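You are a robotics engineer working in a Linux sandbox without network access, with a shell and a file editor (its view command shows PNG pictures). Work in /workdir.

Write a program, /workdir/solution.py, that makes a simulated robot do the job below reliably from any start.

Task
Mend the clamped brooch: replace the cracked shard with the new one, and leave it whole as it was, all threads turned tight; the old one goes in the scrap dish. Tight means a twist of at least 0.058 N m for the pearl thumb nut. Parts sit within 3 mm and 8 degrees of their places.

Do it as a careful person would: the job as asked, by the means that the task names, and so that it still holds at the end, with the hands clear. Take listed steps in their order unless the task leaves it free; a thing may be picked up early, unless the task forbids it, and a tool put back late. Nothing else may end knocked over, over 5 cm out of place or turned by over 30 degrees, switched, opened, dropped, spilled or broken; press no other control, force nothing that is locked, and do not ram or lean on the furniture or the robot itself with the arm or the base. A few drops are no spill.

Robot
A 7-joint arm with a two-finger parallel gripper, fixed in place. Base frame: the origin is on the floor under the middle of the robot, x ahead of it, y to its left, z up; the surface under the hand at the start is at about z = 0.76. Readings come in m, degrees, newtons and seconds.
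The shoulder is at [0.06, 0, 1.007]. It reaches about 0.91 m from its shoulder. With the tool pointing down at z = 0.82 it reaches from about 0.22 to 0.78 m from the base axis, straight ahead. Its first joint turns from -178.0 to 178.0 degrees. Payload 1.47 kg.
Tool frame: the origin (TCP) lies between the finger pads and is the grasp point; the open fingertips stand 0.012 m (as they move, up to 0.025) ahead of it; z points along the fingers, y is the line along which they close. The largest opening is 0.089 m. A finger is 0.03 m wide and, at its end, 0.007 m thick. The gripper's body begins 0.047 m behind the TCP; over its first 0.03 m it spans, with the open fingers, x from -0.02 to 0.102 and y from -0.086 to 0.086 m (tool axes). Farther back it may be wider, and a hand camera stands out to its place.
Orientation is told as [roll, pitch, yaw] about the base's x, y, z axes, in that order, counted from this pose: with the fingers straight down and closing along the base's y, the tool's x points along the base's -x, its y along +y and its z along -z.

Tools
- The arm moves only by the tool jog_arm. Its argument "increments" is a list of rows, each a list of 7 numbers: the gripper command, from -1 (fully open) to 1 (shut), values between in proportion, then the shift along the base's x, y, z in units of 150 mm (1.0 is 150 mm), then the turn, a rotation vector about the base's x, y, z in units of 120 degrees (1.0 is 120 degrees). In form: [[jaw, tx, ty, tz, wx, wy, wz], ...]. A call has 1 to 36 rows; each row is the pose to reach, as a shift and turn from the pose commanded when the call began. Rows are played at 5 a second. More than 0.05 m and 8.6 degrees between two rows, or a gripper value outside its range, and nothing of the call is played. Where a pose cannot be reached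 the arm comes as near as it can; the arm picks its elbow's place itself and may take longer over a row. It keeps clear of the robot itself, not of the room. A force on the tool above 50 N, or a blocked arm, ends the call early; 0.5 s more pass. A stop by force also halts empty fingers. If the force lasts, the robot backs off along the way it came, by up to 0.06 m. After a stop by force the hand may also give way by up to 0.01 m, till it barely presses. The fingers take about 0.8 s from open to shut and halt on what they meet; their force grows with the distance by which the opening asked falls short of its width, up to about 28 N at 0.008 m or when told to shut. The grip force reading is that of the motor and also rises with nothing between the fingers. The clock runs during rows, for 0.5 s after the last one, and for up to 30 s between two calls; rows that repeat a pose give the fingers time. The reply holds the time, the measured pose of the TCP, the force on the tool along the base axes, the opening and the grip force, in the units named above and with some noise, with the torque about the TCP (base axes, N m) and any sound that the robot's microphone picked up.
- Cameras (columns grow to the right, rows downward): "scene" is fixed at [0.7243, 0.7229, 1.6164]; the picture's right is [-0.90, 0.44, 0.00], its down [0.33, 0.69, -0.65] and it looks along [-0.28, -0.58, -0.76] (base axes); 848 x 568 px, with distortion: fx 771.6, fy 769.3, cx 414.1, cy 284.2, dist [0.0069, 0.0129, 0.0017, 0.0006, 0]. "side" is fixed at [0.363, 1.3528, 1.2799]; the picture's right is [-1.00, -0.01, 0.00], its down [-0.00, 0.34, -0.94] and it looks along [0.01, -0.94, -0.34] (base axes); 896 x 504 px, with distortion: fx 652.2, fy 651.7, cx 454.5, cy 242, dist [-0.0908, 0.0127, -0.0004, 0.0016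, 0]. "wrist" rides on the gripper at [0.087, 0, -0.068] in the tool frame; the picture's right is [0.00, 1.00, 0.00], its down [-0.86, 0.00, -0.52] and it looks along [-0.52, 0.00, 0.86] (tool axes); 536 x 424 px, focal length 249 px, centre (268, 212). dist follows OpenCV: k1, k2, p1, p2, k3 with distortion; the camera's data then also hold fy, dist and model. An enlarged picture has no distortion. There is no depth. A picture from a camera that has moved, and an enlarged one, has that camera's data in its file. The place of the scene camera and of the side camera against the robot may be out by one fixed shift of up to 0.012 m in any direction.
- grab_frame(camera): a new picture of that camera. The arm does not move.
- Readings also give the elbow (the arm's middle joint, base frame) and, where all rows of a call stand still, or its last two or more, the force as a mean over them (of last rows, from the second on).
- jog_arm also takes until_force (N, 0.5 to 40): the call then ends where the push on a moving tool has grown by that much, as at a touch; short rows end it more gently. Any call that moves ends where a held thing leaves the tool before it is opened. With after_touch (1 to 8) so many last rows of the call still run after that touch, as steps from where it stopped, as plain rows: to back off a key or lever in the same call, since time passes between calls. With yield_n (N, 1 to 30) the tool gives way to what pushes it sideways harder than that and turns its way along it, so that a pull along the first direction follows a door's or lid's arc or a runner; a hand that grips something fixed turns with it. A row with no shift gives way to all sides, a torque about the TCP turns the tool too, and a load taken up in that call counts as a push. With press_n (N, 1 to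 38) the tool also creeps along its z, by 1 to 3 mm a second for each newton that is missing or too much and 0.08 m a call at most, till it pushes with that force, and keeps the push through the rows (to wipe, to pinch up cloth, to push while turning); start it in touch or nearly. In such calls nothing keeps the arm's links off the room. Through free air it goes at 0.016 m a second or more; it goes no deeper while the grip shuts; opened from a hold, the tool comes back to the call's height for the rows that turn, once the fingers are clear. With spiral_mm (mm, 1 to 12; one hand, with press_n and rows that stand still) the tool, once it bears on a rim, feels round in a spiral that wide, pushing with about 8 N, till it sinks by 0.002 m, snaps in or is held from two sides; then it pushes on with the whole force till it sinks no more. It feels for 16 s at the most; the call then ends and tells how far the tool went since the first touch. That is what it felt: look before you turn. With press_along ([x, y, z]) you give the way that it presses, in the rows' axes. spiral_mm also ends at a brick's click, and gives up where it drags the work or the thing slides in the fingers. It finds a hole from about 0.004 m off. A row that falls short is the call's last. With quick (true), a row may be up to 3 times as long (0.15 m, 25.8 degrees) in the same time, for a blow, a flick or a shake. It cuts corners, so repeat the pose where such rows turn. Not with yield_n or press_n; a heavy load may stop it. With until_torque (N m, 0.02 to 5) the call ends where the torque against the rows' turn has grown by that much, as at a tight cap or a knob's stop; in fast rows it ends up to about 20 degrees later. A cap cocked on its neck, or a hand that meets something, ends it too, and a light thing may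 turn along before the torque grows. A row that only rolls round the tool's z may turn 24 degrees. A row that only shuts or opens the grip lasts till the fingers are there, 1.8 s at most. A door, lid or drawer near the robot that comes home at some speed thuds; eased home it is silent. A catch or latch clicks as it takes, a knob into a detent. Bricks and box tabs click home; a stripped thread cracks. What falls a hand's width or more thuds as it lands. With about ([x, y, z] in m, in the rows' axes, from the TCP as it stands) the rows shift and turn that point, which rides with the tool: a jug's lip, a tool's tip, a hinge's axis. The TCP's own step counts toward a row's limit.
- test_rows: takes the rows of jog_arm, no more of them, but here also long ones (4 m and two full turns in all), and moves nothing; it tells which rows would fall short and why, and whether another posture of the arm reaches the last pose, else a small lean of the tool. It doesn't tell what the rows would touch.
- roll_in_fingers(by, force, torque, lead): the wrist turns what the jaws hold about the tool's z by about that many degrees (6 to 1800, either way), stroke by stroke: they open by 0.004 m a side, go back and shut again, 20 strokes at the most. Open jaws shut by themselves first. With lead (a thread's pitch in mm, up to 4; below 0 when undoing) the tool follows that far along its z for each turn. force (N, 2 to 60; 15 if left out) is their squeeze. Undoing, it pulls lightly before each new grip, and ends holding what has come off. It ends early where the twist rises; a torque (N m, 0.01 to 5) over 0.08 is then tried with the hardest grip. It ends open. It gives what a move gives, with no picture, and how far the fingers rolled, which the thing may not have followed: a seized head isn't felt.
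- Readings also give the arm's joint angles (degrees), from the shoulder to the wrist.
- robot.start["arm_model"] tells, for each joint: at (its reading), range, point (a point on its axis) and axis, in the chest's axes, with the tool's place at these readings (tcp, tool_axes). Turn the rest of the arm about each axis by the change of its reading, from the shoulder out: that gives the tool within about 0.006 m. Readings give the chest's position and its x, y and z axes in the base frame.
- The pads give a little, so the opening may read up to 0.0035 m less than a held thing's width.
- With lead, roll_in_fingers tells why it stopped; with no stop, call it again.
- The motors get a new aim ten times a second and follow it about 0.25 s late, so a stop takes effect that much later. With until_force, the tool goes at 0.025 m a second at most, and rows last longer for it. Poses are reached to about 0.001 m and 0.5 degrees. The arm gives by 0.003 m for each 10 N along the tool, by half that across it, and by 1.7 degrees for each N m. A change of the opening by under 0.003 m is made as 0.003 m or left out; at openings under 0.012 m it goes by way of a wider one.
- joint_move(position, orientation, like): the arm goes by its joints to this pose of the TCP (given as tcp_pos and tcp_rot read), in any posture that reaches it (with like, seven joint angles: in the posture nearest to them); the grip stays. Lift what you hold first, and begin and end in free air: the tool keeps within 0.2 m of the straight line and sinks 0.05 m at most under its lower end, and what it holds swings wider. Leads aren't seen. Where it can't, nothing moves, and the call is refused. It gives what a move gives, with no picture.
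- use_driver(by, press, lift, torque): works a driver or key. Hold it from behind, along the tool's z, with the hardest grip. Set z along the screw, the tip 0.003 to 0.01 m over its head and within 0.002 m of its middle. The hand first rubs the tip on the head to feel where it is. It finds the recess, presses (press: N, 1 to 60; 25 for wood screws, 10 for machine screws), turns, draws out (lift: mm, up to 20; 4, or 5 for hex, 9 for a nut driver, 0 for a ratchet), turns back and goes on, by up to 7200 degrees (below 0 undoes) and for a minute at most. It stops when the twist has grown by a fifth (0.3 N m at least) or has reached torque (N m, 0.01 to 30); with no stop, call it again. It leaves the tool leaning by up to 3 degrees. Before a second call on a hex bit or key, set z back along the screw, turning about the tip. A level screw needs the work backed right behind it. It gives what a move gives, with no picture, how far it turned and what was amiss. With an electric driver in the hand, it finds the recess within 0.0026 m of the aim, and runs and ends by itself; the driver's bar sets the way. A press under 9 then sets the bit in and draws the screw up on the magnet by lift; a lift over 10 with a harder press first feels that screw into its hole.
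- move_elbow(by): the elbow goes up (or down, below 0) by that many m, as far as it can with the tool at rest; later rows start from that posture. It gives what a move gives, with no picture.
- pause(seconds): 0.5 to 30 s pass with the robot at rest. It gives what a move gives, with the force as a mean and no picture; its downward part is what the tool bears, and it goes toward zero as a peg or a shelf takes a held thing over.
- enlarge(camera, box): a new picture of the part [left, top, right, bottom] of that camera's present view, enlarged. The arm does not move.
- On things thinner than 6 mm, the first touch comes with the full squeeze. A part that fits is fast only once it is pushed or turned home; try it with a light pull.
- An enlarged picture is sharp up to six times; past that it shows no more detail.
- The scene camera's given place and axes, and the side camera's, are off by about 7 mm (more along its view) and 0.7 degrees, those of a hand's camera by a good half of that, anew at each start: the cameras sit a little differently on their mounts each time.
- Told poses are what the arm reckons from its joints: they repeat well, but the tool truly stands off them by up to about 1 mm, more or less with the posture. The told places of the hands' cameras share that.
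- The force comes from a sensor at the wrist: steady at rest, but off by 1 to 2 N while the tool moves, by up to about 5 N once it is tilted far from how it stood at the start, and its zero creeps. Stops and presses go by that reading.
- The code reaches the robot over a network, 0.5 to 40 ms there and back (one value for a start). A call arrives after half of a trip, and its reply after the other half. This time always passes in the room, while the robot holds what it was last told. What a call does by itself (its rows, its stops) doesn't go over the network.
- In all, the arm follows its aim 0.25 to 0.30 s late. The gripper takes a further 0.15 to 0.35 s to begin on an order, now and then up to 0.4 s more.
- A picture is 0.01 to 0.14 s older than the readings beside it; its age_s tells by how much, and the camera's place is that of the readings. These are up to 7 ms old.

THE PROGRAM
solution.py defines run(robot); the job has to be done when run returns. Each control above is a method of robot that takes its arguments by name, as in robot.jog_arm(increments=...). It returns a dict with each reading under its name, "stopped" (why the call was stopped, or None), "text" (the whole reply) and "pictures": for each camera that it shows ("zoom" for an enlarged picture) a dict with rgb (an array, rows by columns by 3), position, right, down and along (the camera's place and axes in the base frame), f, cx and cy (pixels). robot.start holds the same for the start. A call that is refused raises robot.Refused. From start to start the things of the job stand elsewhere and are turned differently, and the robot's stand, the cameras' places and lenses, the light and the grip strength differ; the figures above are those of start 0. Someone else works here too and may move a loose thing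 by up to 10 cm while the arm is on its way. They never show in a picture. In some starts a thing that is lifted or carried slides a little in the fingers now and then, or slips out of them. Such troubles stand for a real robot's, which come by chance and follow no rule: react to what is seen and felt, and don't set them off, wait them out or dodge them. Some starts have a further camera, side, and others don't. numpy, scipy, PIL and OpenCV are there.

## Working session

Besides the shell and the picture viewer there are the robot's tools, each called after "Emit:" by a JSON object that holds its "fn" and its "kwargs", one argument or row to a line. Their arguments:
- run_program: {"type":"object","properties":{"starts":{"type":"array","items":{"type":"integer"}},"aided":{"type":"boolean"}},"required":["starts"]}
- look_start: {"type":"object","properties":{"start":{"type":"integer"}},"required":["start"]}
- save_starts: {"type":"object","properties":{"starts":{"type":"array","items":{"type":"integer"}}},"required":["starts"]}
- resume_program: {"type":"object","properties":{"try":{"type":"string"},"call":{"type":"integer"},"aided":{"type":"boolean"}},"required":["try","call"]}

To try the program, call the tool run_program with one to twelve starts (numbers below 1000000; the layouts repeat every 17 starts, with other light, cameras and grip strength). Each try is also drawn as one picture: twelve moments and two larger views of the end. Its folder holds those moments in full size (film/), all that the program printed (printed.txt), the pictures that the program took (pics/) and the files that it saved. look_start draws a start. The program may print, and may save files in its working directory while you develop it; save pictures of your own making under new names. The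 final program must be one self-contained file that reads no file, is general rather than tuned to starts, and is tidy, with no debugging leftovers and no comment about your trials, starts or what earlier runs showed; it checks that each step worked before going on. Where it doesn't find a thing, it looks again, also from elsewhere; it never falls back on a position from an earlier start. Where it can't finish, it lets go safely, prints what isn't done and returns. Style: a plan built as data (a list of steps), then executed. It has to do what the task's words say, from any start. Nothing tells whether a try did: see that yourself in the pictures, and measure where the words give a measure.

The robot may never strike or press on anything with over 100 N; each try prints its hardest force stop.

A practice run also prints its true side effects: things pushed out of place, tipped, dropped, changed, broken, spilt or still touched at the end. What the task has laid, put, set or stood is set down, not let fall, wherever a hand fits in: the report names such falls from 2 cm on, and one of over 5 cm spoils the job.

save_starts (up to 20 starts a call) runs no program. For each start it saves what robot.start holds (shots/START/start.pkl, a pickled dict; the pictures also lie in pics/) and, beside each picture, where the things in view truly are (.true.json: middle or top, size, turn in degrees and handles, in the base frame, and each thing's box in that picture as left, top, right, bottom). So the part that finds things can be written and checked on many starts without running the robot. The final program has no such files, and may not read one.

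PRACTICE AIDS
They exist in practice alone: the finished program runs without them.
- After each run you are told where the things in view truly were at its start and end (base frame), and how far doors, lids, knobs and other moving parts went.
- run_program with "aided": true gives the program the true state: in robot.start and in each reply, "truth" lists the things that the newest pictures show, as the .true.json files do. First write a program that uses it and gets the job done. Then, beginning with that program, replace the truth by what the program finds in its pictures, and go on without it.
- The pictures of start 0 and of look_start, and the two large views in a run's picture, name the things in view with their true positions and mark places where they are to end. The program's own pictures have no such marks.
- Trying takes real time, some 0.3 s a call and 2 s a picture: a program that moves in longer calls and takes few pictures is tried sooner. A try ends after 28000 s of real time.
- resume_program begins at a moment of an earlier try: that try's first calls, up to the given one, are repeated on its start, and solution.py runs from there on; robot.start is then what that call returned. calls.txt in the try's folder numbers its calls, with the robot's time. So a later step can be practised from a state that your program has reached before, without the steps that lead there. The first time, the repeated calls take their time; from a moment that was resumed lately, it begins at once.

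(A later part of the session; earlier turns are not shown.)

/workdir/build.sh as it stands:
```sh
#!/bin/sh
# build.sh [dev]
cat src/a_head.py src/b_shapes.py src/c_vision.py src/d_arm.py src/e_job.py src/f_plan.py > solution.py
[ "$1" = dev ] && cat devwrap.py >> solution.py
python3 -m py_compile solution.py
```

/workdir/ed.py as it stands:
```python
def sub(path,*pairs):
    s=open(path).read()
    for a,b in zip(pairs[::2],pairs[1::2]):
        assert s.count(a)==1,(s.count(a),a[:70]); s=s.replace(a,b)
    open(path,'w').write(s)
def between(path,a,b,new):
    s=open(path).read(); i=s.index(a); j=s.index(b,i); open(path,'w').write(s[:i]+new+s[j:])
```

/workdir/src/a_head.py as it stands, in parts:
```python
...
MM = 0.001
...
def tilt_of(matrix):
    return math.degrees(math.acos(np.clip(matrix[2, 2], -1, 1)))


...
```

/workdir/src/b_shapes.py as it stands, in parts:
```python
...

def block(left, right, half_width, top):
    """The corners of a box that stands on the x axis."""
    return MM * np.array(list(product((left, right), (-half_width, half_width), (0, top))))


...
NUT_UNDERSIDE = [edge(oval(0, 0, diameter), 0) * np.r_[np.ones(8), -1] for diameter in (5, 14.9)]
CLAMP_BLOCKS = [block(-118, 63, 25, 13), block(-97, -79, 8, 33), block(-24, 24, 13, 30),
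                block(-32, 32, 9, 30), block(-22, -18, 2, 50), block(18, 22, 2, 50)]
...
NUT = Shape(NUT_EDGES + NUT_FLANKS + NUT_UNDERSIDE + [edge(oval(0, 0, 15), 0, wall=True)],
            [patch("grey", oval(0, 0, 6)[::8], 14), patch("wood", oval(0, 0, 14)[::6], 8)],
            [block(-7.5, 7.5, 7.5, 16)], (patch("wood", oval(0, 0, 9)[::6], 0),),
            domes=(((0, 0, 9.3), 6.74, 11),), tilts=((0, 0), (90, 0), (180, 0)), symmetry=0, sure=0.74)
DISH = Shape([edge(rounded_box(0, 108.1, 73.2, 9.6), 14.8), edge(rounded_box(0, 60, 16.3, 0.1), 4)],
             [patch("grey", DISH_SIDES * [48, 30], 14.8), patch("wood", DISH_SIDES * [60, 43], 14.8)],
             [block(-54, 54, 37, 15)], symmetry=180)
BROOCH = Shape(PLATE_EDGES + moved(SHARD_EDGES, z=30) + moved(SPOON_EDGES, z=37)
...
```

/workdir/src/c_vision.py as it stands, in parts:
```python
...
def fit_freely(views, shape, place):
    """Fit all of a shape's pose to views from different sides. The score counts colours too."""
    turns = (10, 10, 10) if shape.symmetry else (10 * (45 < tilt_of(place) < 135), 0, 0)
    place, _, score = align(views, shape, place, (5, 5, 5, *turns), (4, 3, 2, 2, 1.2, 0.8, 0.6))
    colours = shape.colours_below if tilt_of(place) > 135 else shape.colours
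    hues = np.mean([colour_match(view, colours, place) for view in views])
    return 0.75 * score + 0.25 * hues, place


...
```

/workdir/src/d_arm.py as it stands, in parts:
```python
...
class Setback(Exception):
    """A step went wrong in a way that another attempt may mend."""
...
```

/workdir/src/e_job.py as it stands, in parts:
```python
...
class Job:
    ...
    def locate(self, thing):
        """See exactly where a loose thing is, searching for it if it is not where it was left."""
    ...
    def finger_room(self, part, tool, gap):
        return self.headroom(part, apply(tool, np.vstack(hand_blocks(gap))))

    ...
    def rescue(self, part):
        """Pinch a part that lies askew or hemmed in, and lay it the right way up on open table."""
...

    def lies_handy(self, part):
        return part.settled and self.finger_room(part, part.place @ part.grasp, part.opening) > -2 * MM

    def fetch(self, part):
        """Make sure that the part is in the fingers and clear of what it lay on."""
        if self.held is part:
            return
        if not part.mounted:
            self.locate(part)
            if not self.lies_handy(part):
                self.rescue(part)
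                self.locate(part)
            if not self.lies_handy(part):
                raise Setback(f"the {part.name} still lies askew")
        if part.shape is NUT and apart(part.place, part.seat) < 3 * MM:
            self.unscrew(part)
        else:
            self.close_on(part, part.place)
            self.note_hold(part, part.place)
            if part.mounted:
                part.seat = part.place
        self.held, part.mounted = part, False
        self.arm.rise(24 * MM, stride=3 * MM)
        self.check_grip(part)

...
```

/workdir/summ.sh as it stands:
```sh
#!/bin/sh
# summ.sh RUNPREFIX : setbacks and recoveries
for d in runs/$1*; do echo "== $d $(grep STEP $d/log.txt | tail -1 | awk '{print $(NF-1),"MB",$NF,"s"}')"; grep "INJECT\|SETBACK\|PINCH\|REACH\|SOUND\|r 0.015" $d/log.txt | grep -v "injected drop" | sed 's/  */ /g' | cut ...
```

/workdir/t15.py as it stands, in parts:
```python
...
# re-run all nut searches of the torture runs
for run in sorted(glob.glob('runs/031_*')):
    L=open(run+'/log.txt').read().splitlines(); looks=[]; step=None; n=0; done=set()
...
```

```bash
cd /workdir && export OMP_NUM_THREADS=1 OPENBLAS_NUM_THREADS=1; python3 - <<'E'
from ed import *
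sub('src/b_shapes.py',
'''def block(left, right, half_width, top):
    """The corners of a box that stands on the x axis."""
    return MM * np.array(list(product((left, right), (-half_width, half_width), (0, top))))
''','''def block(left, right, half_width, top, y=0):
    """The corners of a box that stands on a line along x."""
    return MM * np.array(list(product((left, right), (y - half_width, y + half_width), (0, top))))
''',
'tilts=((0, 0), (90, 0), (180, 0))','tilts=((0, 0), (90, 0), (130, 0), (180, 0))',
'''             [block(-54, 54, 37, 15)], symmetry=180)''','''             DISH_BLOCKS, symmetry=180)''',
'''CLAMP_BLOCKS = [''','''DISH_BLOCKS = [block(-54, 54, 37, 4), block(-54, -48, 37, 15), block(48, 54, 37, 15),
               block(-54, 54, 3, 15, y=-34), block(-54, 54, 3, 15, y=34)]
CLAMP_BLOCKS = [''')
sub('src/c_vision.py','(45 < tilt_of(place) < 135)','(45 < tilt_of(place) < 160)','if tilt_of(place) > 135 else','if tilt_of(place) > 110 else')
E='src/e_job.py'
between(E,'    def lies_handy(self','        if part.shape is NUT and apart','''    def make_handy(self, part):
        """Find a loose part, and bring it to lie level with room for the fingers."""
        for _ in range(4):
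            self.locate(part)
            room = self.finger_room(part, part.place @ part.grasp, part.opening)
            if part.settled and room > -2 * MM:
                return
            self.rescue(part)
        raise Setback(f"the {part.name} still lies askew")

    def fetch(self, part):
        """Make sure that the part is in the fingers and clear of what it lay on."""
        if self.held is part:
            return
        if not part.mounted:
            self.make_handy(part)
''')
E
sed -i "s#runs/031_\*#runs/032_*#" t15.py; timeout 560 python3 t15.py | cut -c1-170
```

```text
340 [(0.91, 0, 5), (0.91, 0, 5), (0.53, 130, 13), (0.52, 130, -4)] [541. 323. 765.] ([0.54, 0.323, 0.768], 0)
340 [(0.74, 90, 6), (0.59, 130, 9), (0.59, 129, 9), (0.58, 180, 6)] [598. 314. 766.] ([0.6, 0.315, 0.768], 90)
340 [(0.89, 0, 5), (0.87, 0, 5), (0.8, 0, 6), (0.49, 90, 10)] [346. -80. 765.] ([0.346, -0.08, 0.768], 0)
344 [(0.8, 0, 6), (0.78, 0, 7), (0.5, 180, 8), (0.49, 130, 16)] [436. 458. 766.] ([0.436, 0.458, 0.768], 0)
344 [(0.46, 90, 10), (0.46, 129, 7), (0.45, 90, 8), (0.45, 90, 8)] [356. 621. 769.] ([0.344, 0.524, 0.772], 90)
344 [(0.48, 90, 7), (0.47, 90, 9), (0.47, 129, 8), (0.45, 90, 8)] [362. 618. 767.] ([0.344, 0.524, 0.772], 90)
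344 [(0.8, 90, 8), (0.68, 90, 7), (0.6, 130, 8), (0.57, 180, 10)] [347. 523. 771.] ([0.344, 0.524, 0.772], 90)
348 [(0.87, 0, 6), (0.85, 0, 6), (0.47, 129, 15), (0.46, 90, 9)] [508. 389. 766.] ([0.508, 0.389, 0.768], 0)
348 [(0.69, 90, 8), (0.68, 90, 8), (0.57, 180, 6), (0.54, 128, 11)] [343. 274. 768.] ([0.341, 0.272, 0.768], 90)
348 [(0.91, 0, 5), (0.9, 0, 5), (0.49, 90, 6), (0.46, 130, 12)] [401. 335. 766.] ([0.401, 0.335, 0.768], 0)
348 [(0.77, 90, 7), (0.77, 90, 7), (0.63, 130, 9), (0.55, 130, 12)] [496. 370. 767.] ([0.494, 0.372, 0.768], 90)
348 [(0.8, 130, 9), (0.66, 180, 4), (0.55, 130, 12), (0.52, 130, 10)] [356. -41. 769.] ([0.356, -0.042, 0.768], 130)
348 [(0.8, 130, 10), (0.61, 180, 4), (0.55, 130, 13), (0.52, 130, 11)] [356. -40. 770.] ([0.356, -0.042, 0.768], 130)
348 [(0.73, 180, 11), (0.67, 0, 11), (0.67, 0, 11), (0.48, 180, 23)] [358. -34. 771.] ([0.358, -0.033, 0.768], 180)
348 [(0.79, 130, 9), (0.59, 129, 11), (0.54, 129, 9), (0.53, 180, 6)] [356. -28. 769.] ([0.354, -0.029, 0.768], 129)
348 [(0.77, 129, 10), (0.57, 128, 10), (0.51, 180, 15), (0.46, 90, 8)] [356. -28. 770.] ([0.354, -0.029, 0.768], 129)
350 [(0.81, 0, 7), (0.77, 0, 7), (0.49, 180, 8), (0.47, 129, 14)] [441. 406. 766.] ([0.442, 0.405, 0.768], 0)
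350 [(0.87, 0, 5), (0.87, 0, 5), (0.48, 90, 5), (0.47, 90, 7)] [539. 352. 764.] ([0.539, 0.352, 0.768], 0)
350 [(0.77, 90, 7), (0.77, 90, 7), (0.61, 130, 10), (0.61, 130, 9)] [515. 401. 767.] ([0.513, 0.401, 0.768], 90)
```

```bash
cd /workdir && export OMP_NUM_THREADS=1 OPENBLAS_NUM_THREADS=1; ./build.sh dev && timeout 550 python3 smoke.py | tail -3 | cut -c1-150; rm -rf src_033; cp -r src src_033
```

```text
set aside outer nut: the outer nut is nowhere to be seen
Not done: set aside outer nut, set aside inner nut, set aside leaf spray, set aside spoon, scrap cracked shard, mount new shard, mount spoon, mount le
calls 81 looks 32
```

Emit:
{"fn": "run_program", "kwargs": {
  "starts": [408,409,416,418,413,411,423,424]
}}

```text
start 408: the program ran to its end; ended at 822 s after 387 calls; force stops 0; side effects: none; picture: runs/033_start408/film.png
truly, at the start (base frame, m): new shard middle [0.352, 0.211, 0.774], turned -79.0 degrees; jewelled spoon middle [0.45, 0.335, 0.798], turned -90.0 degrees; leaf spray middle [0.45, 0.363, 0.806], turned -90.0 degrees; pearl thumb nut middle [0.45, 0.383, 0.811], turned -90.0 degrees; pearl thumb nut middle [0.45, 0.343, 0.811], turned -90.0 degrees; cracked shard middle [0.45, 0.363, 0.793], turned -90.0 degrees; scrap dish top [0.341, 0.446, 0.764], turned -87.0 degrees; wood blank middle [0.55, 0.21, 0.763], turned -94.0 degrees; shard rest middle [0.352, 0.211, 0.765], turned -83.0 degrees; wood blank middle [0.55, 0.1, 0.763], turned -87.0 degrees; sponge middle [0.65, 0.12, 0.776]; scrap dish middle [0.341, 0.446, 0.768], turned -87.0 degrees; polishing cloth middle [0.61, 0.44, 0.761], its own corners [[0.532, 0.503, 0.761], [0.546, 0.365, 0.761], [0.684, 0.381, 0.761], [0.668, 0.518, 0.761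]], 96% lying open; glue brush middle [0.735, 0.18, 0.765], turned -82.0 degrees
truly, at the end (base frame, m): new shard middle [0.45, 0.363, 0.793], turned -90.0 degrees; jewelled spoon middle [0.45, 0.335, 0.798], turned -90.0 degrees; leaf spray middle [0.45, 0.363, 0.806], turned -91.0 degrees; pearl thumb nut middle [0.45, 0.383, 0.811], turned -39.0 degrees; pearl thumb nut middle [0.45, 0.343, 0.811], turned -27.0 degrees; cracked shard middle [0.34, 0.446, 0.767], turned -89.0 degrees; scrap dish top [0.34, 0.446, 0.764], turned -87.0 degrees; scrap dish middle [0.34, 0.446, 0.768], turned -87.0 degrees; polishing cloth middle [0.61, 0.44, 0.761], its own corners [[0.532, 0.503, 0.761], [0.546, 0.365, 0.761], [0.684, 0.381, 0.761], [0.668, 0.518, 0.761]], 96% lying open; shard rest middle [0.352, 0.211, 0.765], turned -83.0 degrees; wood blank middle [0.55, 0.21, 0.763], turned -94.0 degrees; wood blank middle [0.55, 0.1, 0.763], turned -87.0 degrees; pliers middle [0.748, 0.418, 0.768], turned -85.0 degrees; sponge middle [0.65, 0.12, 0.776]; glue brush middle [0.735, 0.18, 0.765], turned -82.0 degrees; dial middle [0.85, 0.47, 0.808], turned to 0.0 degrees (shut 0.0, open 355.0)
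truly, parts that move: dial turns from 0 (shut) to 355 (open) degrees: 0 at the start, 0 to 0 on the way, 0 at the end; cement box flap turns from 0 (shut) to 150 (open) degrees: -0 at the start, -0 to -0 on the way, -0 at the end
mount leaf spray: the leaf spray has been moved
The brooch is mended.

start 409: the program ran to its end; ended at 792 s after 380 calls; force stops 0; side effects: none; picture: runs/033_start409/film.png
truly, at the start (base frame, m): new shard middle [0.4, 0.498, 0.774], turned -71.0 degrees; jewelled spoon middle [0.5, 0.485, 0.798], turned -90.0 degrees; leaf spray middle [0.5, 0.513, 0.806], turned -90.0 degrees; pearl thumb nut middle [0.5, 0.533, 0.811], turned -90.0 degrees; pearl thumb nut middle [0.5, 0.493, 0.811], turned -90.0 degrees; cracked shard middle [0.5, 0.513, 0.793], turned -90.0 degrees; scrap dish top [0.375, 0.616, 0.764], turned -97.0 degrees; wood blank middle [0.6, 0.25, 0.763], turned -87.0 degrees
truly, at the end (base frame, m): new shard middle [0.5, 0.513, 0.793], turned -90.0 degrees; jewelled spoon middle [0.5, 0.486, 0.798], turned -90.0 degrees; leaf spray middle [0.5, 0.513, 0.806], turned -90.0 degrees; pearl thumb nut middle [0.5, 0.533, 0.811], turned -18.0 degrees; pearl thumb nut middle [0.5, 0.493, 0.811], turned -12.0 degrees; cracked shard middle [0.377, 0.617, 0.767], turned -98.0 degrees; scrap dish top [0.376, 0.616, 0.764], turned -97.0 degrees; shard rest middle [0.4, 0.498, 0.765], turned -75.0 degrees; scrap dish middle [0.376, 0.616, 0.768], turned -97.0 degrees; polishing cloth middle [0.66, 0.59, 0.761], its own corners [[0.582, 0.653, 0.761], [0.596, 0.515, 0.761], [0.734, 0.531, 0.761], [0.718, 0.668, 0.761]], 96% lying open; wood blank middle [0.6, 0.36, 0.763], turned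 -94.0 degrees; wood blank middle [0.6, 0.25, 0.763], turned -87.0 degrees; pliers middle [0.798, 0.568, 0.768], turned -85.0 degrees; sponge middle [0.7, 0.27, 0.776]; glue brush middle [0.785, 0.33, 0.765], turned -82.0 degrees; dial middle [0.9, 0.62, 0.808], turned to 0.0 degrees (shut 0.0, open 355.0)
truly, parts that move: cement box flap turns from 0 (shut) to 150 (open) degrees: -0 at the start, -0 to -0 on the way, -0 at the end; dial turns from 0 (shut) to 355 (open) degrees: 0 at the start, 0 to 0 on the way, 0 at the end
mount spoon: the spoon slid in the fingers
The brooch is mended.

start 416: the program ran to its end; ended at 749 s after 355 calls; force stops 0; side effects: none; picture: runs/033_start416/film.png
truly, at the start (base frame, m): new shard middle [0.363, 0.296, 0.774], turned -71.0 degrees; jewelled spoon middle [0.45, 0.385, 0.798], turned -90.0 degrees; leaf spray middle [0.45, 0.413, 0.806], turned -90.0 degrees; pearl thumb nut middle [0.45, 0.433, 0.811], turned -90.0 degrees; pearl thumb nut middle [0.45, 0.393, 0.811], turned -90.0 degrees; cracked shard middle [0.45, 0.413, 0.793], turned -90.0 degrees; scrap dish top [0.338, 0.494, 0.764], turned -87.0 degrees; shard rest middle [0.363, 0.296, 0.765], turned -75.0 degrees; wood blank middle [0.55, 0.26, 0.763], turned -94.0 degrees; wood blank middle [0.55, 0.15, 0.763], turned -87.0 degrees; scrap dish middle [0.338, 0.494, 0.768], turned -87.0 degrees
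truly, at the end (base frame, m): new shard middle [0.451, 0.413, 0.793], turned -90.0 degrees; jewelled spoon middle [0.451, 0.386, 0.798], turned -90.0 degrees; leaf spray middle [0.45, 0.413, 0.806], turned -90.0 degrees; pearl thumb nut middle [0.45, 0.433, 0.811], turned -35.0 degrees; pearl thumb nut middle [0.45, 0.393, 0.811], turned -34.0 degrees; cracked shard middle [0.339, 0.494, 0.767], turned -88.0 degrees; scrap dish top [0.337, 0.494, 0.764], turned -87.0 degrees; scrap dish middle [0.337, 0.494, 0.768], turned -87.0 degrees; shard rest middle [0.363, 0.296, 0.765], turned -75.0 degrees; polishing cloth middle [0.61, 0.49, 0.761], its own corners [[0.532, 0.553, 0.761], [0.546, 0.415, 0.761], [0.684, 0.431, 0.761], [0.668, 0.568, 0.761]], 96% lying open; wood blank middle [0.55, 0.26, 0.763], turned -94.0 degrees; wood blank middle [0.55, 0.15, 0.763], turned -87.0 degrees; pliers middle [0.748, 0.468, 0.768], turned -85.0 degrees; sponge middle [0.65, 0.17, 0.776]; glue brush middle [0.735, 0.23, 0.765], turned -82.0 degrees; dial middle [0.85, 0.52, 0.808], turned to 0.0 degrees (shut 0.0, open 355.0)
truly, parts that move: dial turns from 0 (shut) to 355 (open) degrees: 0 at the start, 0 to 0 on the way, 0 at the end; cement box flap turns from 0 (shut) to 150 (open) degrees: -0 at the start, -0 to -0 on the way, -0 at the end
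The brooch is mended.

start 418: the program ran to its end; ended at 753 s after 360 calls; force stops 0; side effects: none; picture: runs/033_start418/film.png
truly, at the start (base frame, m): new shard middle [0.293, 0.34, 0.774], turned -97.0 degrees; jewelled spoon middle [0.4, 0.385, 0.798], turned -90.0 degrees; leaf spray middle [0.4, 0.413, 0.806], turned -90.0 degrees; pearl thumb nut middle [0.4, 0.433, 0.811], turned -90.0 degrees; pearl thumb nut middle [0.4, 0.393, 0.811], turned -90.0 degrees; cracked shard middle [0.4, 0.413, 0.793], turned -90.0 degrees; scrap dish top [0.314, 0.51, 0.764], turned -89.0 degrees; wood blank middle [0.5, 0.15, 0.763], turned -87.0 degrees; sponge middle [0.6, 0.17, 0.776]; wood blank middle [0.5, 0.26, 0.763], turned -94.0 degrees; cement box flap middle [0.67, -0.004, 0.771], turned to -0.0 degrees (shut 0.0, open 150.0); cement box middle [0.717, -0.028, 0.783], turned -27.0 degrees; shard rest middle [0.293, 0.34, 0.765], turned -101.0 degrees
truly, at the end (base frame, m): new shard middle [0.401, 0.413, 0.793], turned -90.0 degrees; jewelled spoon middle [0.4, 0.386, 0.798], turned -90.0 degrees; leaf spray middle [0.4, 0.414, 0.806], turned -90.0 degrees; pearl thumb nut middle [0.4, 0.433, 0.811], turned -40.0 degrees; pearl thumb nut middle [0.4, 0.393, 0.811], turned -65.0 degrees; cracked shard middle [0.313, 0.51, 0.767], turned -90.0 degrees; scrap dish top [0.314, 0.51, 0.764], turned -89.0 degrees; scrap dish middle [0.314, 0.51, 0.768], turned -89.0 degrees; shard rest middle [0.293, 0.34, 0.765], turned -101.0 degrees; polishing cloth middle [0.56, 0.49, 0.761], its own corners [[0.482, 0.553, 0.761], [0.496, 0.415, 0.761], [0.634, 0.431, 0.761], [0.618, 0.568, 0.761]], 96% lying open; wood blank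 middle [0.5, 0.26, 0.763], turned -94.0 degrees; wood blank middle [0.5, 0.15, 0.763], turned -87.0 degrees; pliers middle [0.698, 0.468, 0.768], turned -85.0 degrees; sponge middle [0.6, 0.17, 0.776]; glue brush middle [0.685, 0.23, 0.765], turned -82.0 degrees; dial middle [0.8, 0.52, 0.808], turned to 0.0 degrees (shut 0.0, open 355.0)
truly, parts that move: cement box flap turns from 0 (shut) to 150 (open) degrees: -0 at the start, -0 to -0 on the way, -0 at the end; dial turns from 0 (shut) to 355 (open) degrees: 0 at the start, 0 to 0 on the way, 0 at the end
The brooch is mended.

start 413: the program ran to its end; ended at 761 s after 351 calls; force stops 0; side effects: none; picture: runs/033_start413/film.png
truly, at the start (base frame, m): new shard middle [0.432, 0.389, 0.774], turned -83.0 degrees; jewelled spoon middle [0.55, 0.385, 0.798], turned -90.0 degrees; leaf spray middle [0.55, 0.413, 0.806], turned -90.0 degrees; pearl thumb nut middle [0.55, 0.433, 0.811], turned -90.0 degrees; pearl thumb nut middle [0.55, 0.393, 0.811], turned -90.0 degrees; cracked shard middle [0.55, 0.413, 0.793], turned -90.0 degrees; scrap dish top [0.461, 0.537, 0.764], turned -8.0 degrees
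truly, at the end (base frame, m): new shard middle [0.55, 0.413, 0.793], turned -90.0 degrees; jewelled spoon middle [0.551, 0.385, 0.798], turned -90.0 degrees; leaf spray middle [0.55, 0.413, 0.806], turned -90.0 degrees; pearl thumb nut middle [0.55, 0.433, 0.811], turned -32.0 degrees; pearl thumb nut middle [0.55, 0.393, 0.811], turned -63.0 degrees; cracked shard middle [0.461, 0.537, 0.767], turned -9.0 degrees; scrap dish top [0.461, 0.537, 0.764], turned -8.0 degrees; shard rest middle [0.432, 0.389, 0.765], turned -87.0 degrees; scrap dish middle [0.461, 0.537, 0.768], turned -8.0 degrees; polishing cloth middle [0.71, 0.49, 0.761], its own corners [[0.632, 0.553, 0.761], [0.646, 0.415, 0.761], [0.784, 0.431, 0.761], [0.768, 0.568, 0.761]], 96% lying open; wood blank middle [0.65, 0.26, 0.763], turned -94.0 degrees; wood blank middle [0.65, 0.15, 0.763], turned -87.0 degrees; pliers middle [0.848, 0.468, 0.768], turned -85.0 degrees; sponge middle [0.75, 0.17, 0.776]; glue brush middle [0.835, 0.23, 0.765], turned -82.0 degrees; dial middle [0.95, 0.52, 0.808], turned to 0.0 degrees (shut 0.0, open 355.0)
truly, parts that move: dial turns from 0 (shut) to 355 (open) degrees: 0 at the start, 0 to 0 on the way, 0 at the end; cement box flap turns from 0 (shut) to 150 (open) degrees: -0 at the start, -0 to -0 on the way, -0 at the end
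The brooch is mended.

start 411: the program ran to its end; ended at 914 s after 431 calls; force stops 0; side effects: none; picture: runs/033_start411/film.png
truly, at the start (base frame, m): new shard middle [0.283, 0.329, 0.774], turned -94.0 degrees; jewelled spoon middle [0.4, 0.435, 0.798], turned -90.0 degrees; leaf spray middle [0.4, 0.463, 0.806], turned -90.0 degrees; pearl thumb nut middle [0.4, 0.483, 0.811], turned -90.0 degrees; pearl thumb nut middle [0.4, 0.443, 0.811], turned -90.0 degrees; cracked shard middle [0.4, 0.463, 0.793], turned -90.0 degrees; scrap dish top [0.286, 0.557, 0.764], turned -104.0 degrees; wood blank middle [0.5, 0.2, 0.763], turned -87.0 degrees; sponge middle [0.6, 0.22, 0.776]; cement box flap middle [0.67, 0.046, 0.771], turned to -0.0 degrees (shut 0.0, open 150.0); wood blank middle [0.5, 0.31, 0.763], turned -94.0 degrees; cement box middle [0.717, 0.022, 0.783], turned -27.0 degrees; paper sheet middle [0.63, -0.152, 0.76], its own corners [[0.491, 0.025, 0.76], [0.491, -0.33, 0.76], [0.77, -0.33, 0.76], [0.77, 0.025, 0.76]], 100% lying open; glue brush middle [0.685, 0.28, 0.765], turned -82.0 degrees; shard rest middle [0.283, 0.329, 0.765], turned -98.0 degrees; scalloped plaque middle [0.807, 0.124, 0.762], turned -90.0 degrees
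truly, at the end (base frame, m): new shard middle [0.4, 0.463, 0.793], turned -90.0 degrees; jewelled spoon middle [0.4, 0.435, 0.798], turned -90.0 degrees; leaf spray middle [0.401, 0.463, 0.806], turned -90.0 degrees; pearl thumb nut middle [0.4, 0.483, 0.811], turned -39.0 degrees; pearl thumb nut middle [0.4, 0.443, 0.811], turned -31.0 degrees; cracked shard middle [0.286, 0.557, 0.767], turned -105.0 degrees; scrap dish top [0.286, 0.557, 0.764], turned -104.0 degrees; scrap dish middle [0.286, 0.557, 0.768], turned -104.0 degrees; shard rest middle [0.283, 0.329, 0.765], turned -98.0 degrees; polishing cloth middle [0.56, 0.54, 0.761], its own corners [[0.482, 0.603, 0.761], [0.496, 0.465, 0.761], [0.634, 0.481, 0.761], [0.618, 0.618, 0.761]], 96% lying open; wood blank middle [0.5, 0.31, 0.763], turned -94.0 degrees; wood blank middle [0.5, 0.2, 0.763], turned -87.0 degrees; pliers middle [0.698, 0.518, 0.768], turned -85.0 degrees; sponge middle [0.6, 0.22, 0.776]; glue brush middle [0.685, 0.28, 0.765], turned -82.0 degrees; dial middle [0.8, 0.57, 0.808], turned to 0.0 degrees (shut 0.0, open 355.0)
truly, parts that move: cement box flap turns from 0 (shut) to 150 (open) degrees: -0 at the start, -0 to -0 on the way, -0 at the end; dial turns from 0 (shut) to 355 (open) degrees: 0 at the start, 0 to 0 on the way, 0 at the end
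mount new shard: stopped in row 7: the held thing left the tool; the commanded pose is now the measured one
mount new shard: the new shard is not squarely between the fingers
The brooch is mended.

start 423: the program ran to its end; ended at 789 s after 369 calls; force stops 0; side effects: none; picture: runs/033_start423/film.png
truly, at the start (base frame, m): new shard middle [0.414, 0.315, 0.774], turned -105.0 degrees; jewelled spoon middle [0.5, 0.385, 0.798], turned -90.0 degrees; leaf spray middle [0.5, 0.413, 0.806], turned -90.0 degrees; pearl thumb nut middle [0.5, 0.433, 0.811], turned -90.0 degrees; pearl thumb nut middle [0.5, 0.393, 0.811], turned -90.0 degrees; cracked shard middle [0.5, 0.413, 0.793], turned -90.0 degrees; scrap dish top [0.402, 0.509, 0.764], turned -82.0 degrees; wood blank middle [0.6, 0.15, 0.763], turned -87.0 degrees; wood blank middle [0.6, 0.26, 0.763], turned -94.0 degrees; sponge middle [0.7, 0.17, 0.776]; shard rest middle [0.414, 0.315, 0.765], turned -109.0 degrees; cement box flap middle [0.77, -0.004, 0.771], turned to -0.0 degrees (shut 0.0, open 150.0); glue brush middle [0.785, 0.23, 0.765], turned -82.0 degrees; cement box middle [0.817, -0.028, 0.783], turned -27.0 degrees
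truly, at the end (base frame, m): new shard middle [0.5, 0.413, 0.793], turned -89.0 degrees; jewelled spoon middle [0.5, 0.385, 0.798], turned -90.0 degrees; leaf spray middle [0.501, 0.413, 0.806], turned -90.0 degrees; pearl thumb nut middle [0.5, 0.433, 0.811], turned -36.0 degrees; pearl thumb nut middle [0.5, 0.393, 0.811], turned -37.0 degrees; cracked shard middle [0.402, 0.509, 0.767], turned -83.0 degrees; scrap dish top [0.402, 0.509, 0.764], turned -81.0 degrees; shard rest middle [0.414, 0.315, 0.765], turned -109.0 degrees; scrap dish middle [0.402, 0.509, 0.768], turned -81.0 degrees; polishing cloth middle [0.66, 0.49, 0.761], its own corners [[0.582, 0.553, 0.761], [0.596, 0.415, 0.761], [0.734, 0.431, 0.761], [0.718, 0.568, 0.761]], 96% lying open; wood blank middle [0.6, 0.26, 0.763], turned -94.0 degrees; wood blank middle [0.6, 0.15, 0.763], turned -87.0 degrees; pliers middle [0.798, 0.468, 0.768], turned -85.0 degrees; sponge middle [0.7, 0.17, 0.776]; glue brush middle [0.785, 0.23, 0.765], turned -82.0 degrees; dial middle [0.9, 0.52, 0.808], turned to 0.0 degrees (shut 0.0, open 355.0)
truly, parts that move: cement box flap turns from 0 (shut) to 150 (open) degrees: -0 at the start, -0 to -0 on the way, -0 at the end; dial turns from 0 (shut) to 355 (open) degrees: 0 at the start, 0 to 0 on the way, 0 at the end
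The brooch is mended.

start 424: the program ran to its end; ended at 795 s after 370 calls; force stops 0; side effects: none; picture: runs/033_start424/film.png
truly, at the start (base frame, m): new shard middle [0.296, 0.478, 0.774], turned -83.0 degrees; jewelled spoon middle [0.4, 0.485, 0.798], turned -90.0 degrees; leaf spray middle [0.4, 0.513, 0.806], turned -90.0 degrees; pearl thumb nut middle [0.4, 0.533, 0.811], turned -90.0 degrees; pearl thumb nut middle [0.4, 0.493, 0.811], turned -90.0 degrees; cracked shard middle [0.4, 0.513, 0.793], turned -90.0 degrees; scrap dish top [0.309, 0.619, 0.764], turned -90.0 degrees; wood blank middle [0.5, 0.25, 0.763], turned -87.0 degrees; sponge middle [0.6, 0.27, 0.776]; wood blank middle [0.5, 0.36, 0.763], turned -94.0 degrees; glue brush middle [0.685, 0.33, 0.765], turned -82.0 degrees; cement box flap middle [0.67, 0.096, 0.771], turned to -0.0 degrees (shut 0.0, open 150.0)
truly, at the end (base frame, m): new shard middle [0.4, 0.513, 0.793], turned -90.0 degrees; jewelled spoon middle [0.4, 0.485, 0.798], turned -90.0 degrees; leaf spray middle [0.401, 0.513, 0.806], turned -89.0 degrees; pearl thumb nut middle [0.4, 0.533, 0.811], turned -36.0 degrees; pearl thumb nut middle [0.4, 0.493, 0.811], turned -39.0 degrees; cracked shard middle [0.309, 0.62, 0.767], turned -90.0 degrees; scrap dish top [0.309, 0.619, 0.764], turned -90.0 degrees; shard rest middle [0.296, 0.478, 0.765], turned -87.0 degrees; scrap dish middle [0.309, 0.619, 0.768], turned -90.0 degrees; polishing cloth middle [0.56, 0.59, 0.761], its own corners [[0.482, 0.653, 0.761], [0.496, 0.515, 0.761], [0.634, 0.531, 0.761], [0.618, 0.668, 0.761]], 96% lying open; wood blank middle [0.5, 0.36, 0.763], turned -94.0 degrees; wood blank middle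 [0.5, 0.25, 0.763], turned -87.0 degrees; pliers middle [0.698, 0.568, 0.768], turned -85.0 degrees; sponge middle [0.6, 0.27, 0.776]; glue brush middle [0.685, 0.33, 0.765], turned -82.0 degrees; dial middle [0.8, 0.62, 0.808], turned to 0.0 degrees (shut 0.0, open 355.0)
truly, parts that move: cement box flap turns from 0 (shut) to 150 (open) degrees: -0 at the start, -0 to -0 on the way, -0 at the end; dial turns from 0 (shut) to 355 (open) degrees: 0 at the start, 0 to 0 on the way, 0 at the end
The brooch is mended.
```

```bash
cd /workdir; ./summ.sh 033 | cut -c1-140; echo; sed -n '/STEP mount new shard/,/STEP mount spoon/p' runs/033_start411/log.txt | grep -v LOOK | cut -c1-135 | awk 'NR>8' | head -75
```

```text
== runs/033_start408 306 MB 820.7 s
SETBACK mount leaf spray: the leaf spray has been moved
 ANYHOW r 0.015 [0.69, 0.69, 0.48, 0.43, 0.39] [419.7 33. 765.5] yaw 93 tilt 0 n [ 0.6 -0.3 100. ]
 PINCH at [0. 0. 6.7] open 27 roll 0 turn -45 lay 0 room 4.6
SETBACK The brooch is mended.
== runs/033_start409 297 MB 790.5 s
SETBACK mount spoon: the spoon slid in the fingers
SETBACK The brooch is mended.
== runs/033_start411 306 MB 912.3 s
SETBACK mount new shard: stopped in row 7: the held thing left the tool; the commanded pose is now the measured one
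SETBACK mount new shard: the new shard is not squarely between the fingers
 ANYHOW r 0.015 [0.38, 0.38, 0.36, 0.36, 0.36] [284.2 347.9 782.4] yaw -97 tilt 29 n [ -5.9 -48.6 87.2]
 ANYHOW r 0.015 [0.41, 0.4, 0.39, 0.39, 0.39] [283.2 341.4 782. ] yaw -96 tilt 13 n [ -6.5 -22.2 97.3]
 ANYHOW r 0.015 [0.83, 0.83, 0.83, 0.83, 0.83] [283.2 330.2 776.3] yaw 84 tilt 1 n [ 1.1 -0.7 100. ]
 PINCH at [ 0. -0. 6.7] open 27 roll 0 turn -45 lay 0 room 4.6
SETBACK The brooch is mended.
== runs/033_start413 306 MB 758.8 s
SETBACK The brooch is mended.
== runs/033_start416 297 MB 747.6 s
SETBACK The brooch is mended.
== runs/033_start418 297 MB 751.0 s
SETBACK The brooch is mended.
== runs/033_start423 297 MB 787.2 s
 PINCH at [0. 0. 6.7] open 27 roll 0 turn -45 lay 0 room 4.6
SETBACK The brooch is mended.
== runs/033_start424 306 MB 792.7 s
 PINCH at [ 0. -0. 6.7] open 27 roll 0 turn -45 lay 0 room 4.6
SETBACK The brooch is mended.

   jog 186 396.4 1 [] z 35.3 e [ 0.6 -0.3 -0.1] F [0.3, 0.0, 0.1] w 0.044 27.4 
    find SHARD [0.86, 0.85, 0.41, 0.32] 0.89 [283.1 329.1 770.8] [-0.1 -0.7 -0.4]
   jog 188 398.1 8 [] z 54.1 e [ 0.4 -0.  -5.3] F [0.3, 0.0, -0.3] w 0.0317 1.2 stopped in row 7: the held thing left the tool; the com
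SETBACK mount new shard: stopped in row 7: the held thing left the tool; the commanded pose is now the measured one
   jog 189 399.1 2 [] z 97.9 e [-0.3  0.  -0.2] F [0.4, -0.1, -0.5] w 0.0 20.4 
   jog 190 400.7 5 [] z 97.8 e [ 0.1 -0.3 -0.3] F [0.2, -0.2, 0.0] w 0.0 20.7 
   jog 191 401.5 1 [] z 79.1 e [-0.7  0.4  0.5] F [0.3, 0.4, -0.1] w 0.0 20.5 
SETBACK mount new shard: the new shard is not squarely between the fingers
   jog 192 402.8 1 [] z 78.7 e [ 0.1 -0.3  0.1] F [0.4, 0.1, -0.2] w 0.0061 0.0 
   jog 193 403.8 2 [] z 97.7 e [-0.  -0.4 -0.4] F [0.2, 0.1, -0.4] w 0.0061 0.1 
   jog 194 405.9 8 [] z 169.8 e [-0.3 -0.2 -0.3] F [0.4, 0.3, -0.4] w 0.0061 0.0 
   jog 195 407.3 1 [] z 170.0 e [-0.4 -0.1 -0.1] F [0.4, 0.2, -0.4] w 0.0888 0.0 
   jog 197 409.5 8 [] z 170.3 e [-0.5  0.   0.2] F [0.6, -0.6, -0.7] w 0.0888 0.1 
   jog 199 411.9 8 [] z 169.9 e [-0.1 -0.3 -0.2] F [0.6, -0.2, -0.3] w 0.0888 0.0 
    ANYHOW r 0.1 [0.49, 0.45, 0.44, 0.43, 0.42] [292.8 369.6 794.6] yaw -120 tilt 55 n [-80.9 -11.9  57.6]
   jog 201 421.0 15 [] z 129.7 e [-0.1 -0.1 -0.4] F [0.6, 0.0, -0.1] w 0.0888 0.1 
   jog 203 423.2 8 [] z 129.8 e [ 0.1  0.  -0.3] F [0.5, -0.2, -0.3] w 0.0888 0.1 
   jog 205 425.4 8 [] z 129.8 e [-0.   0.  -0.3] F [0.4, 0.3, -0.4] w 0.0888 0.0 
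    ANYHOW r 0.015 [0.38, 0.38, 0.36, 0.36, 0.36] [284.2 347.9 782.4] yaw -97 tilt 29 n [ -5.9 -48.6  87.2]
   jog 207 432.9 15 [] z 170.0 e [ 0.1  0.4 -0.1] F [0.6, -0.1, -0.3] w 0.0888 0.0 
   jog 209 435.2 8 [] z 170.2 e [0.4 0.2 0.1] F [0.2, -0.3, -0.3] w 0.0888 0.1 
   jog 211 437.4 8 [] z 170.3 e [0.3 0.3 0.2] F [0.4, 0.2, -0.1] w 0.0888 0.0 
    ANYHOW r 0.1 [0.47, 0.45, 0.44, 0.43, 0.42] [286.5 358.2 786.1] yaw -96 tilt 47 n [-44.5 -58.5  67.8]
   jog 213 446.3 15 [] z 129.9 e [ 0.3 -0.5 -0.2] F [0.0, -0.1, -0.2] w 0.0888 0.1 
   jog 215 448.5 8 [] z 129.7 e [ 0.4 -0.4 -0.4] F [0.5, 0.0, -0.2] w 0.0888 0.0 
   jog 217 450.7 8 [] z 129.8 e [ 0.1 -0.2 -0.3] F [0.5, 0.2, 0.0] w 0.0888 0.1 
    ANYHOW r 0.015 [0.41, 0.4, 0.39, 0.39, 0.39] [283.2 341.4 782. ] yaw -96 tilt 13 n [ -6.5 -22.2  97.3]
   jog 219 458.3 15 [] z 170.2 e [ 0.  -0.   0.1] F [0.4, -0.2, -0.2] w 0.0888 0.1 
   jog 221 460.6 8 [] z 170.3 e [-0.2  0.4  0.2] F [0.3, 0.0, -0.2] w 0.0888 0.0 
   jog 223 462.8 8 [] z 170.5 e [-0.5 -0.   0.4] F [0.3, -0.1, 0.1] w 0.0888 0.0 
    ANYHOW r 0.1 [0.34, 0.29, 0.28, 0.28, 0.27] [544.6 475.5 781.7] yaw -174 tilt 82 n [ -5.2 -99.   13.1]
   jog 225 471.9 15 [] z 169.7 e [-0.1 -0.  -0.4] F [0.5, 0.5, -0.1] w 0.0888 0.1 
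   jog 227 474.1 8 [] z 170.1 e [ 0.3  0.4 -0. ] F [0.2, 0.4, -0.6] w 0.0888 0.1 
   jog 229 476.4 8 [] z 170.3 e [0.1 0.5 0.2] F [0.2, 0.1, -0.4] w 0.0888 0.1 
    ANYHOW r 0.1 [0.82, 0.82, 0.82, 0.82, 0.78] [283.1 330.4 776.5] yaw 84 tilt 1 n [  1.    0.5 100. ]
   jog 231 485.1 15 [] z 130.3 e [ 0.3 -0.2  0.2] F [0.3, 0.1, 0.2] w 0.0888 0.2 
   jog 233 487.4 8 [] z 130.0 e [-0.1  0.1 -0.1] F [0.5, 0.1, -0.1] w 0.0888 0.1 
   jog 235 489.6 8 [] z 129.9 e [ 0.2  0.  -0.2] F [0.4, 0.1, -0.5] w 0.0888 0.1 
    ANYHOW r 0.015 [0.83, 0.83, 0.83, 0.83, 0.83] [283.2 330.2 776.3] yaw 84 tilt 1 n [  1.1  -0.7 100. ]
    TRUTH []
   jog 237 494.6 1 [] z 130.0 e [ 0.4  0.  -0.1] F [0.4, 0.0, -0.4] w 0.0579 0.1 
   jog 238 497.0 9 [] z 59.5 e [ 0.4  0.1 -0.4] F [0.4, 0.1, 0.4] w 0.0579 0.1 
   jog 239 501.8 21 ['until_force'] z 35.5 e [-0.1  0.1 -0.4] F [0.2, 0.1, -0.2] w 0.0579 0.1 
    find SHARD [0.87, 0.87, 0.21, 0.21] 0.92 [283.1 330.6 771.3] [ 0.3  0.1 -0. ]
   jog 241 503.8 1 [] z 36.3 e [-0.3 -0.4  0.4] F [0.4, 0.1, -0.3] w 0.044 27.7 
    find SHARD [0.86, 0.86, 0.26, 0.26] 0.9 [282.9 330.3 771.3] [-0.1  0.2 -0.2]
   jog 243 506.3 9 [] z 59.9 e [-0.  -0.1  0. ] F [0.4, 0.3, -0.9] w 0.044 28.2 
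   jog 244 507.2 1 [] z 98.4 e [ 0.1 -0.3  0.3] F [0.4, 0.1, -0.9] w 0.044 27.4 
   jog 245 508.8 5 [] z 98.2 e [0.3 0.1 0.1] F [0.0, 0.1, -0.4] w 0.044 27.6 
   jog 246 509.6 1 [] z 80.3 e [ 0.3 -0.1  1.2] F [0.4, 0.1, -0.8] w 0.044 27.8 
    find SHARD [0.85, 0.85, 0.39, 0.39] 1.0 [400.2 462.9 815.3] [-0.1  0.1 -0.3]
   jog 248 515.0 24 ['until_force'] z 55.3 e [ 0.  -0.   4.2] F [0.4, -0.2, 0.0] w 0.044 27.4 stopped in row 24: the force on the tool 
   jog 249 516.7 1 [] z 55.3 e [ 0. -0.  0.] F [0.4, 0.1, -0.4] w 0.0509 0.1 
   jog 250 518.1 4 [] z 85.7 e [-0.5 -0.2  0.4] F [0.2, 0.1, -0.5] w 0.0509 0.0 
   jog 251 518.9 1 [] z 97.3 e [-0.6  0.2 -0.8] F [0.5, 0.2, -0.2] w 0.0509 0.1 
   jog 252 519.8 2 [] z 139.8 e [-0.  -0.2 -0.3] F [0.3, 0.3, -0.5] w 0.0509 0.1 
   jog 253 521.2 1 [] z 139.7 e [ 0.2 -0.1 -0.4] F [0.4, 0.2, -0.3] w 0.0888 0.0 
    find SHARD [0.9, 0.89, 0.2, 0.2] 1.0 [399.8 463.  790.1] [-0.1  0.1 -0.4]
STEP mount spoon after call 254 MB 306 521.2
```

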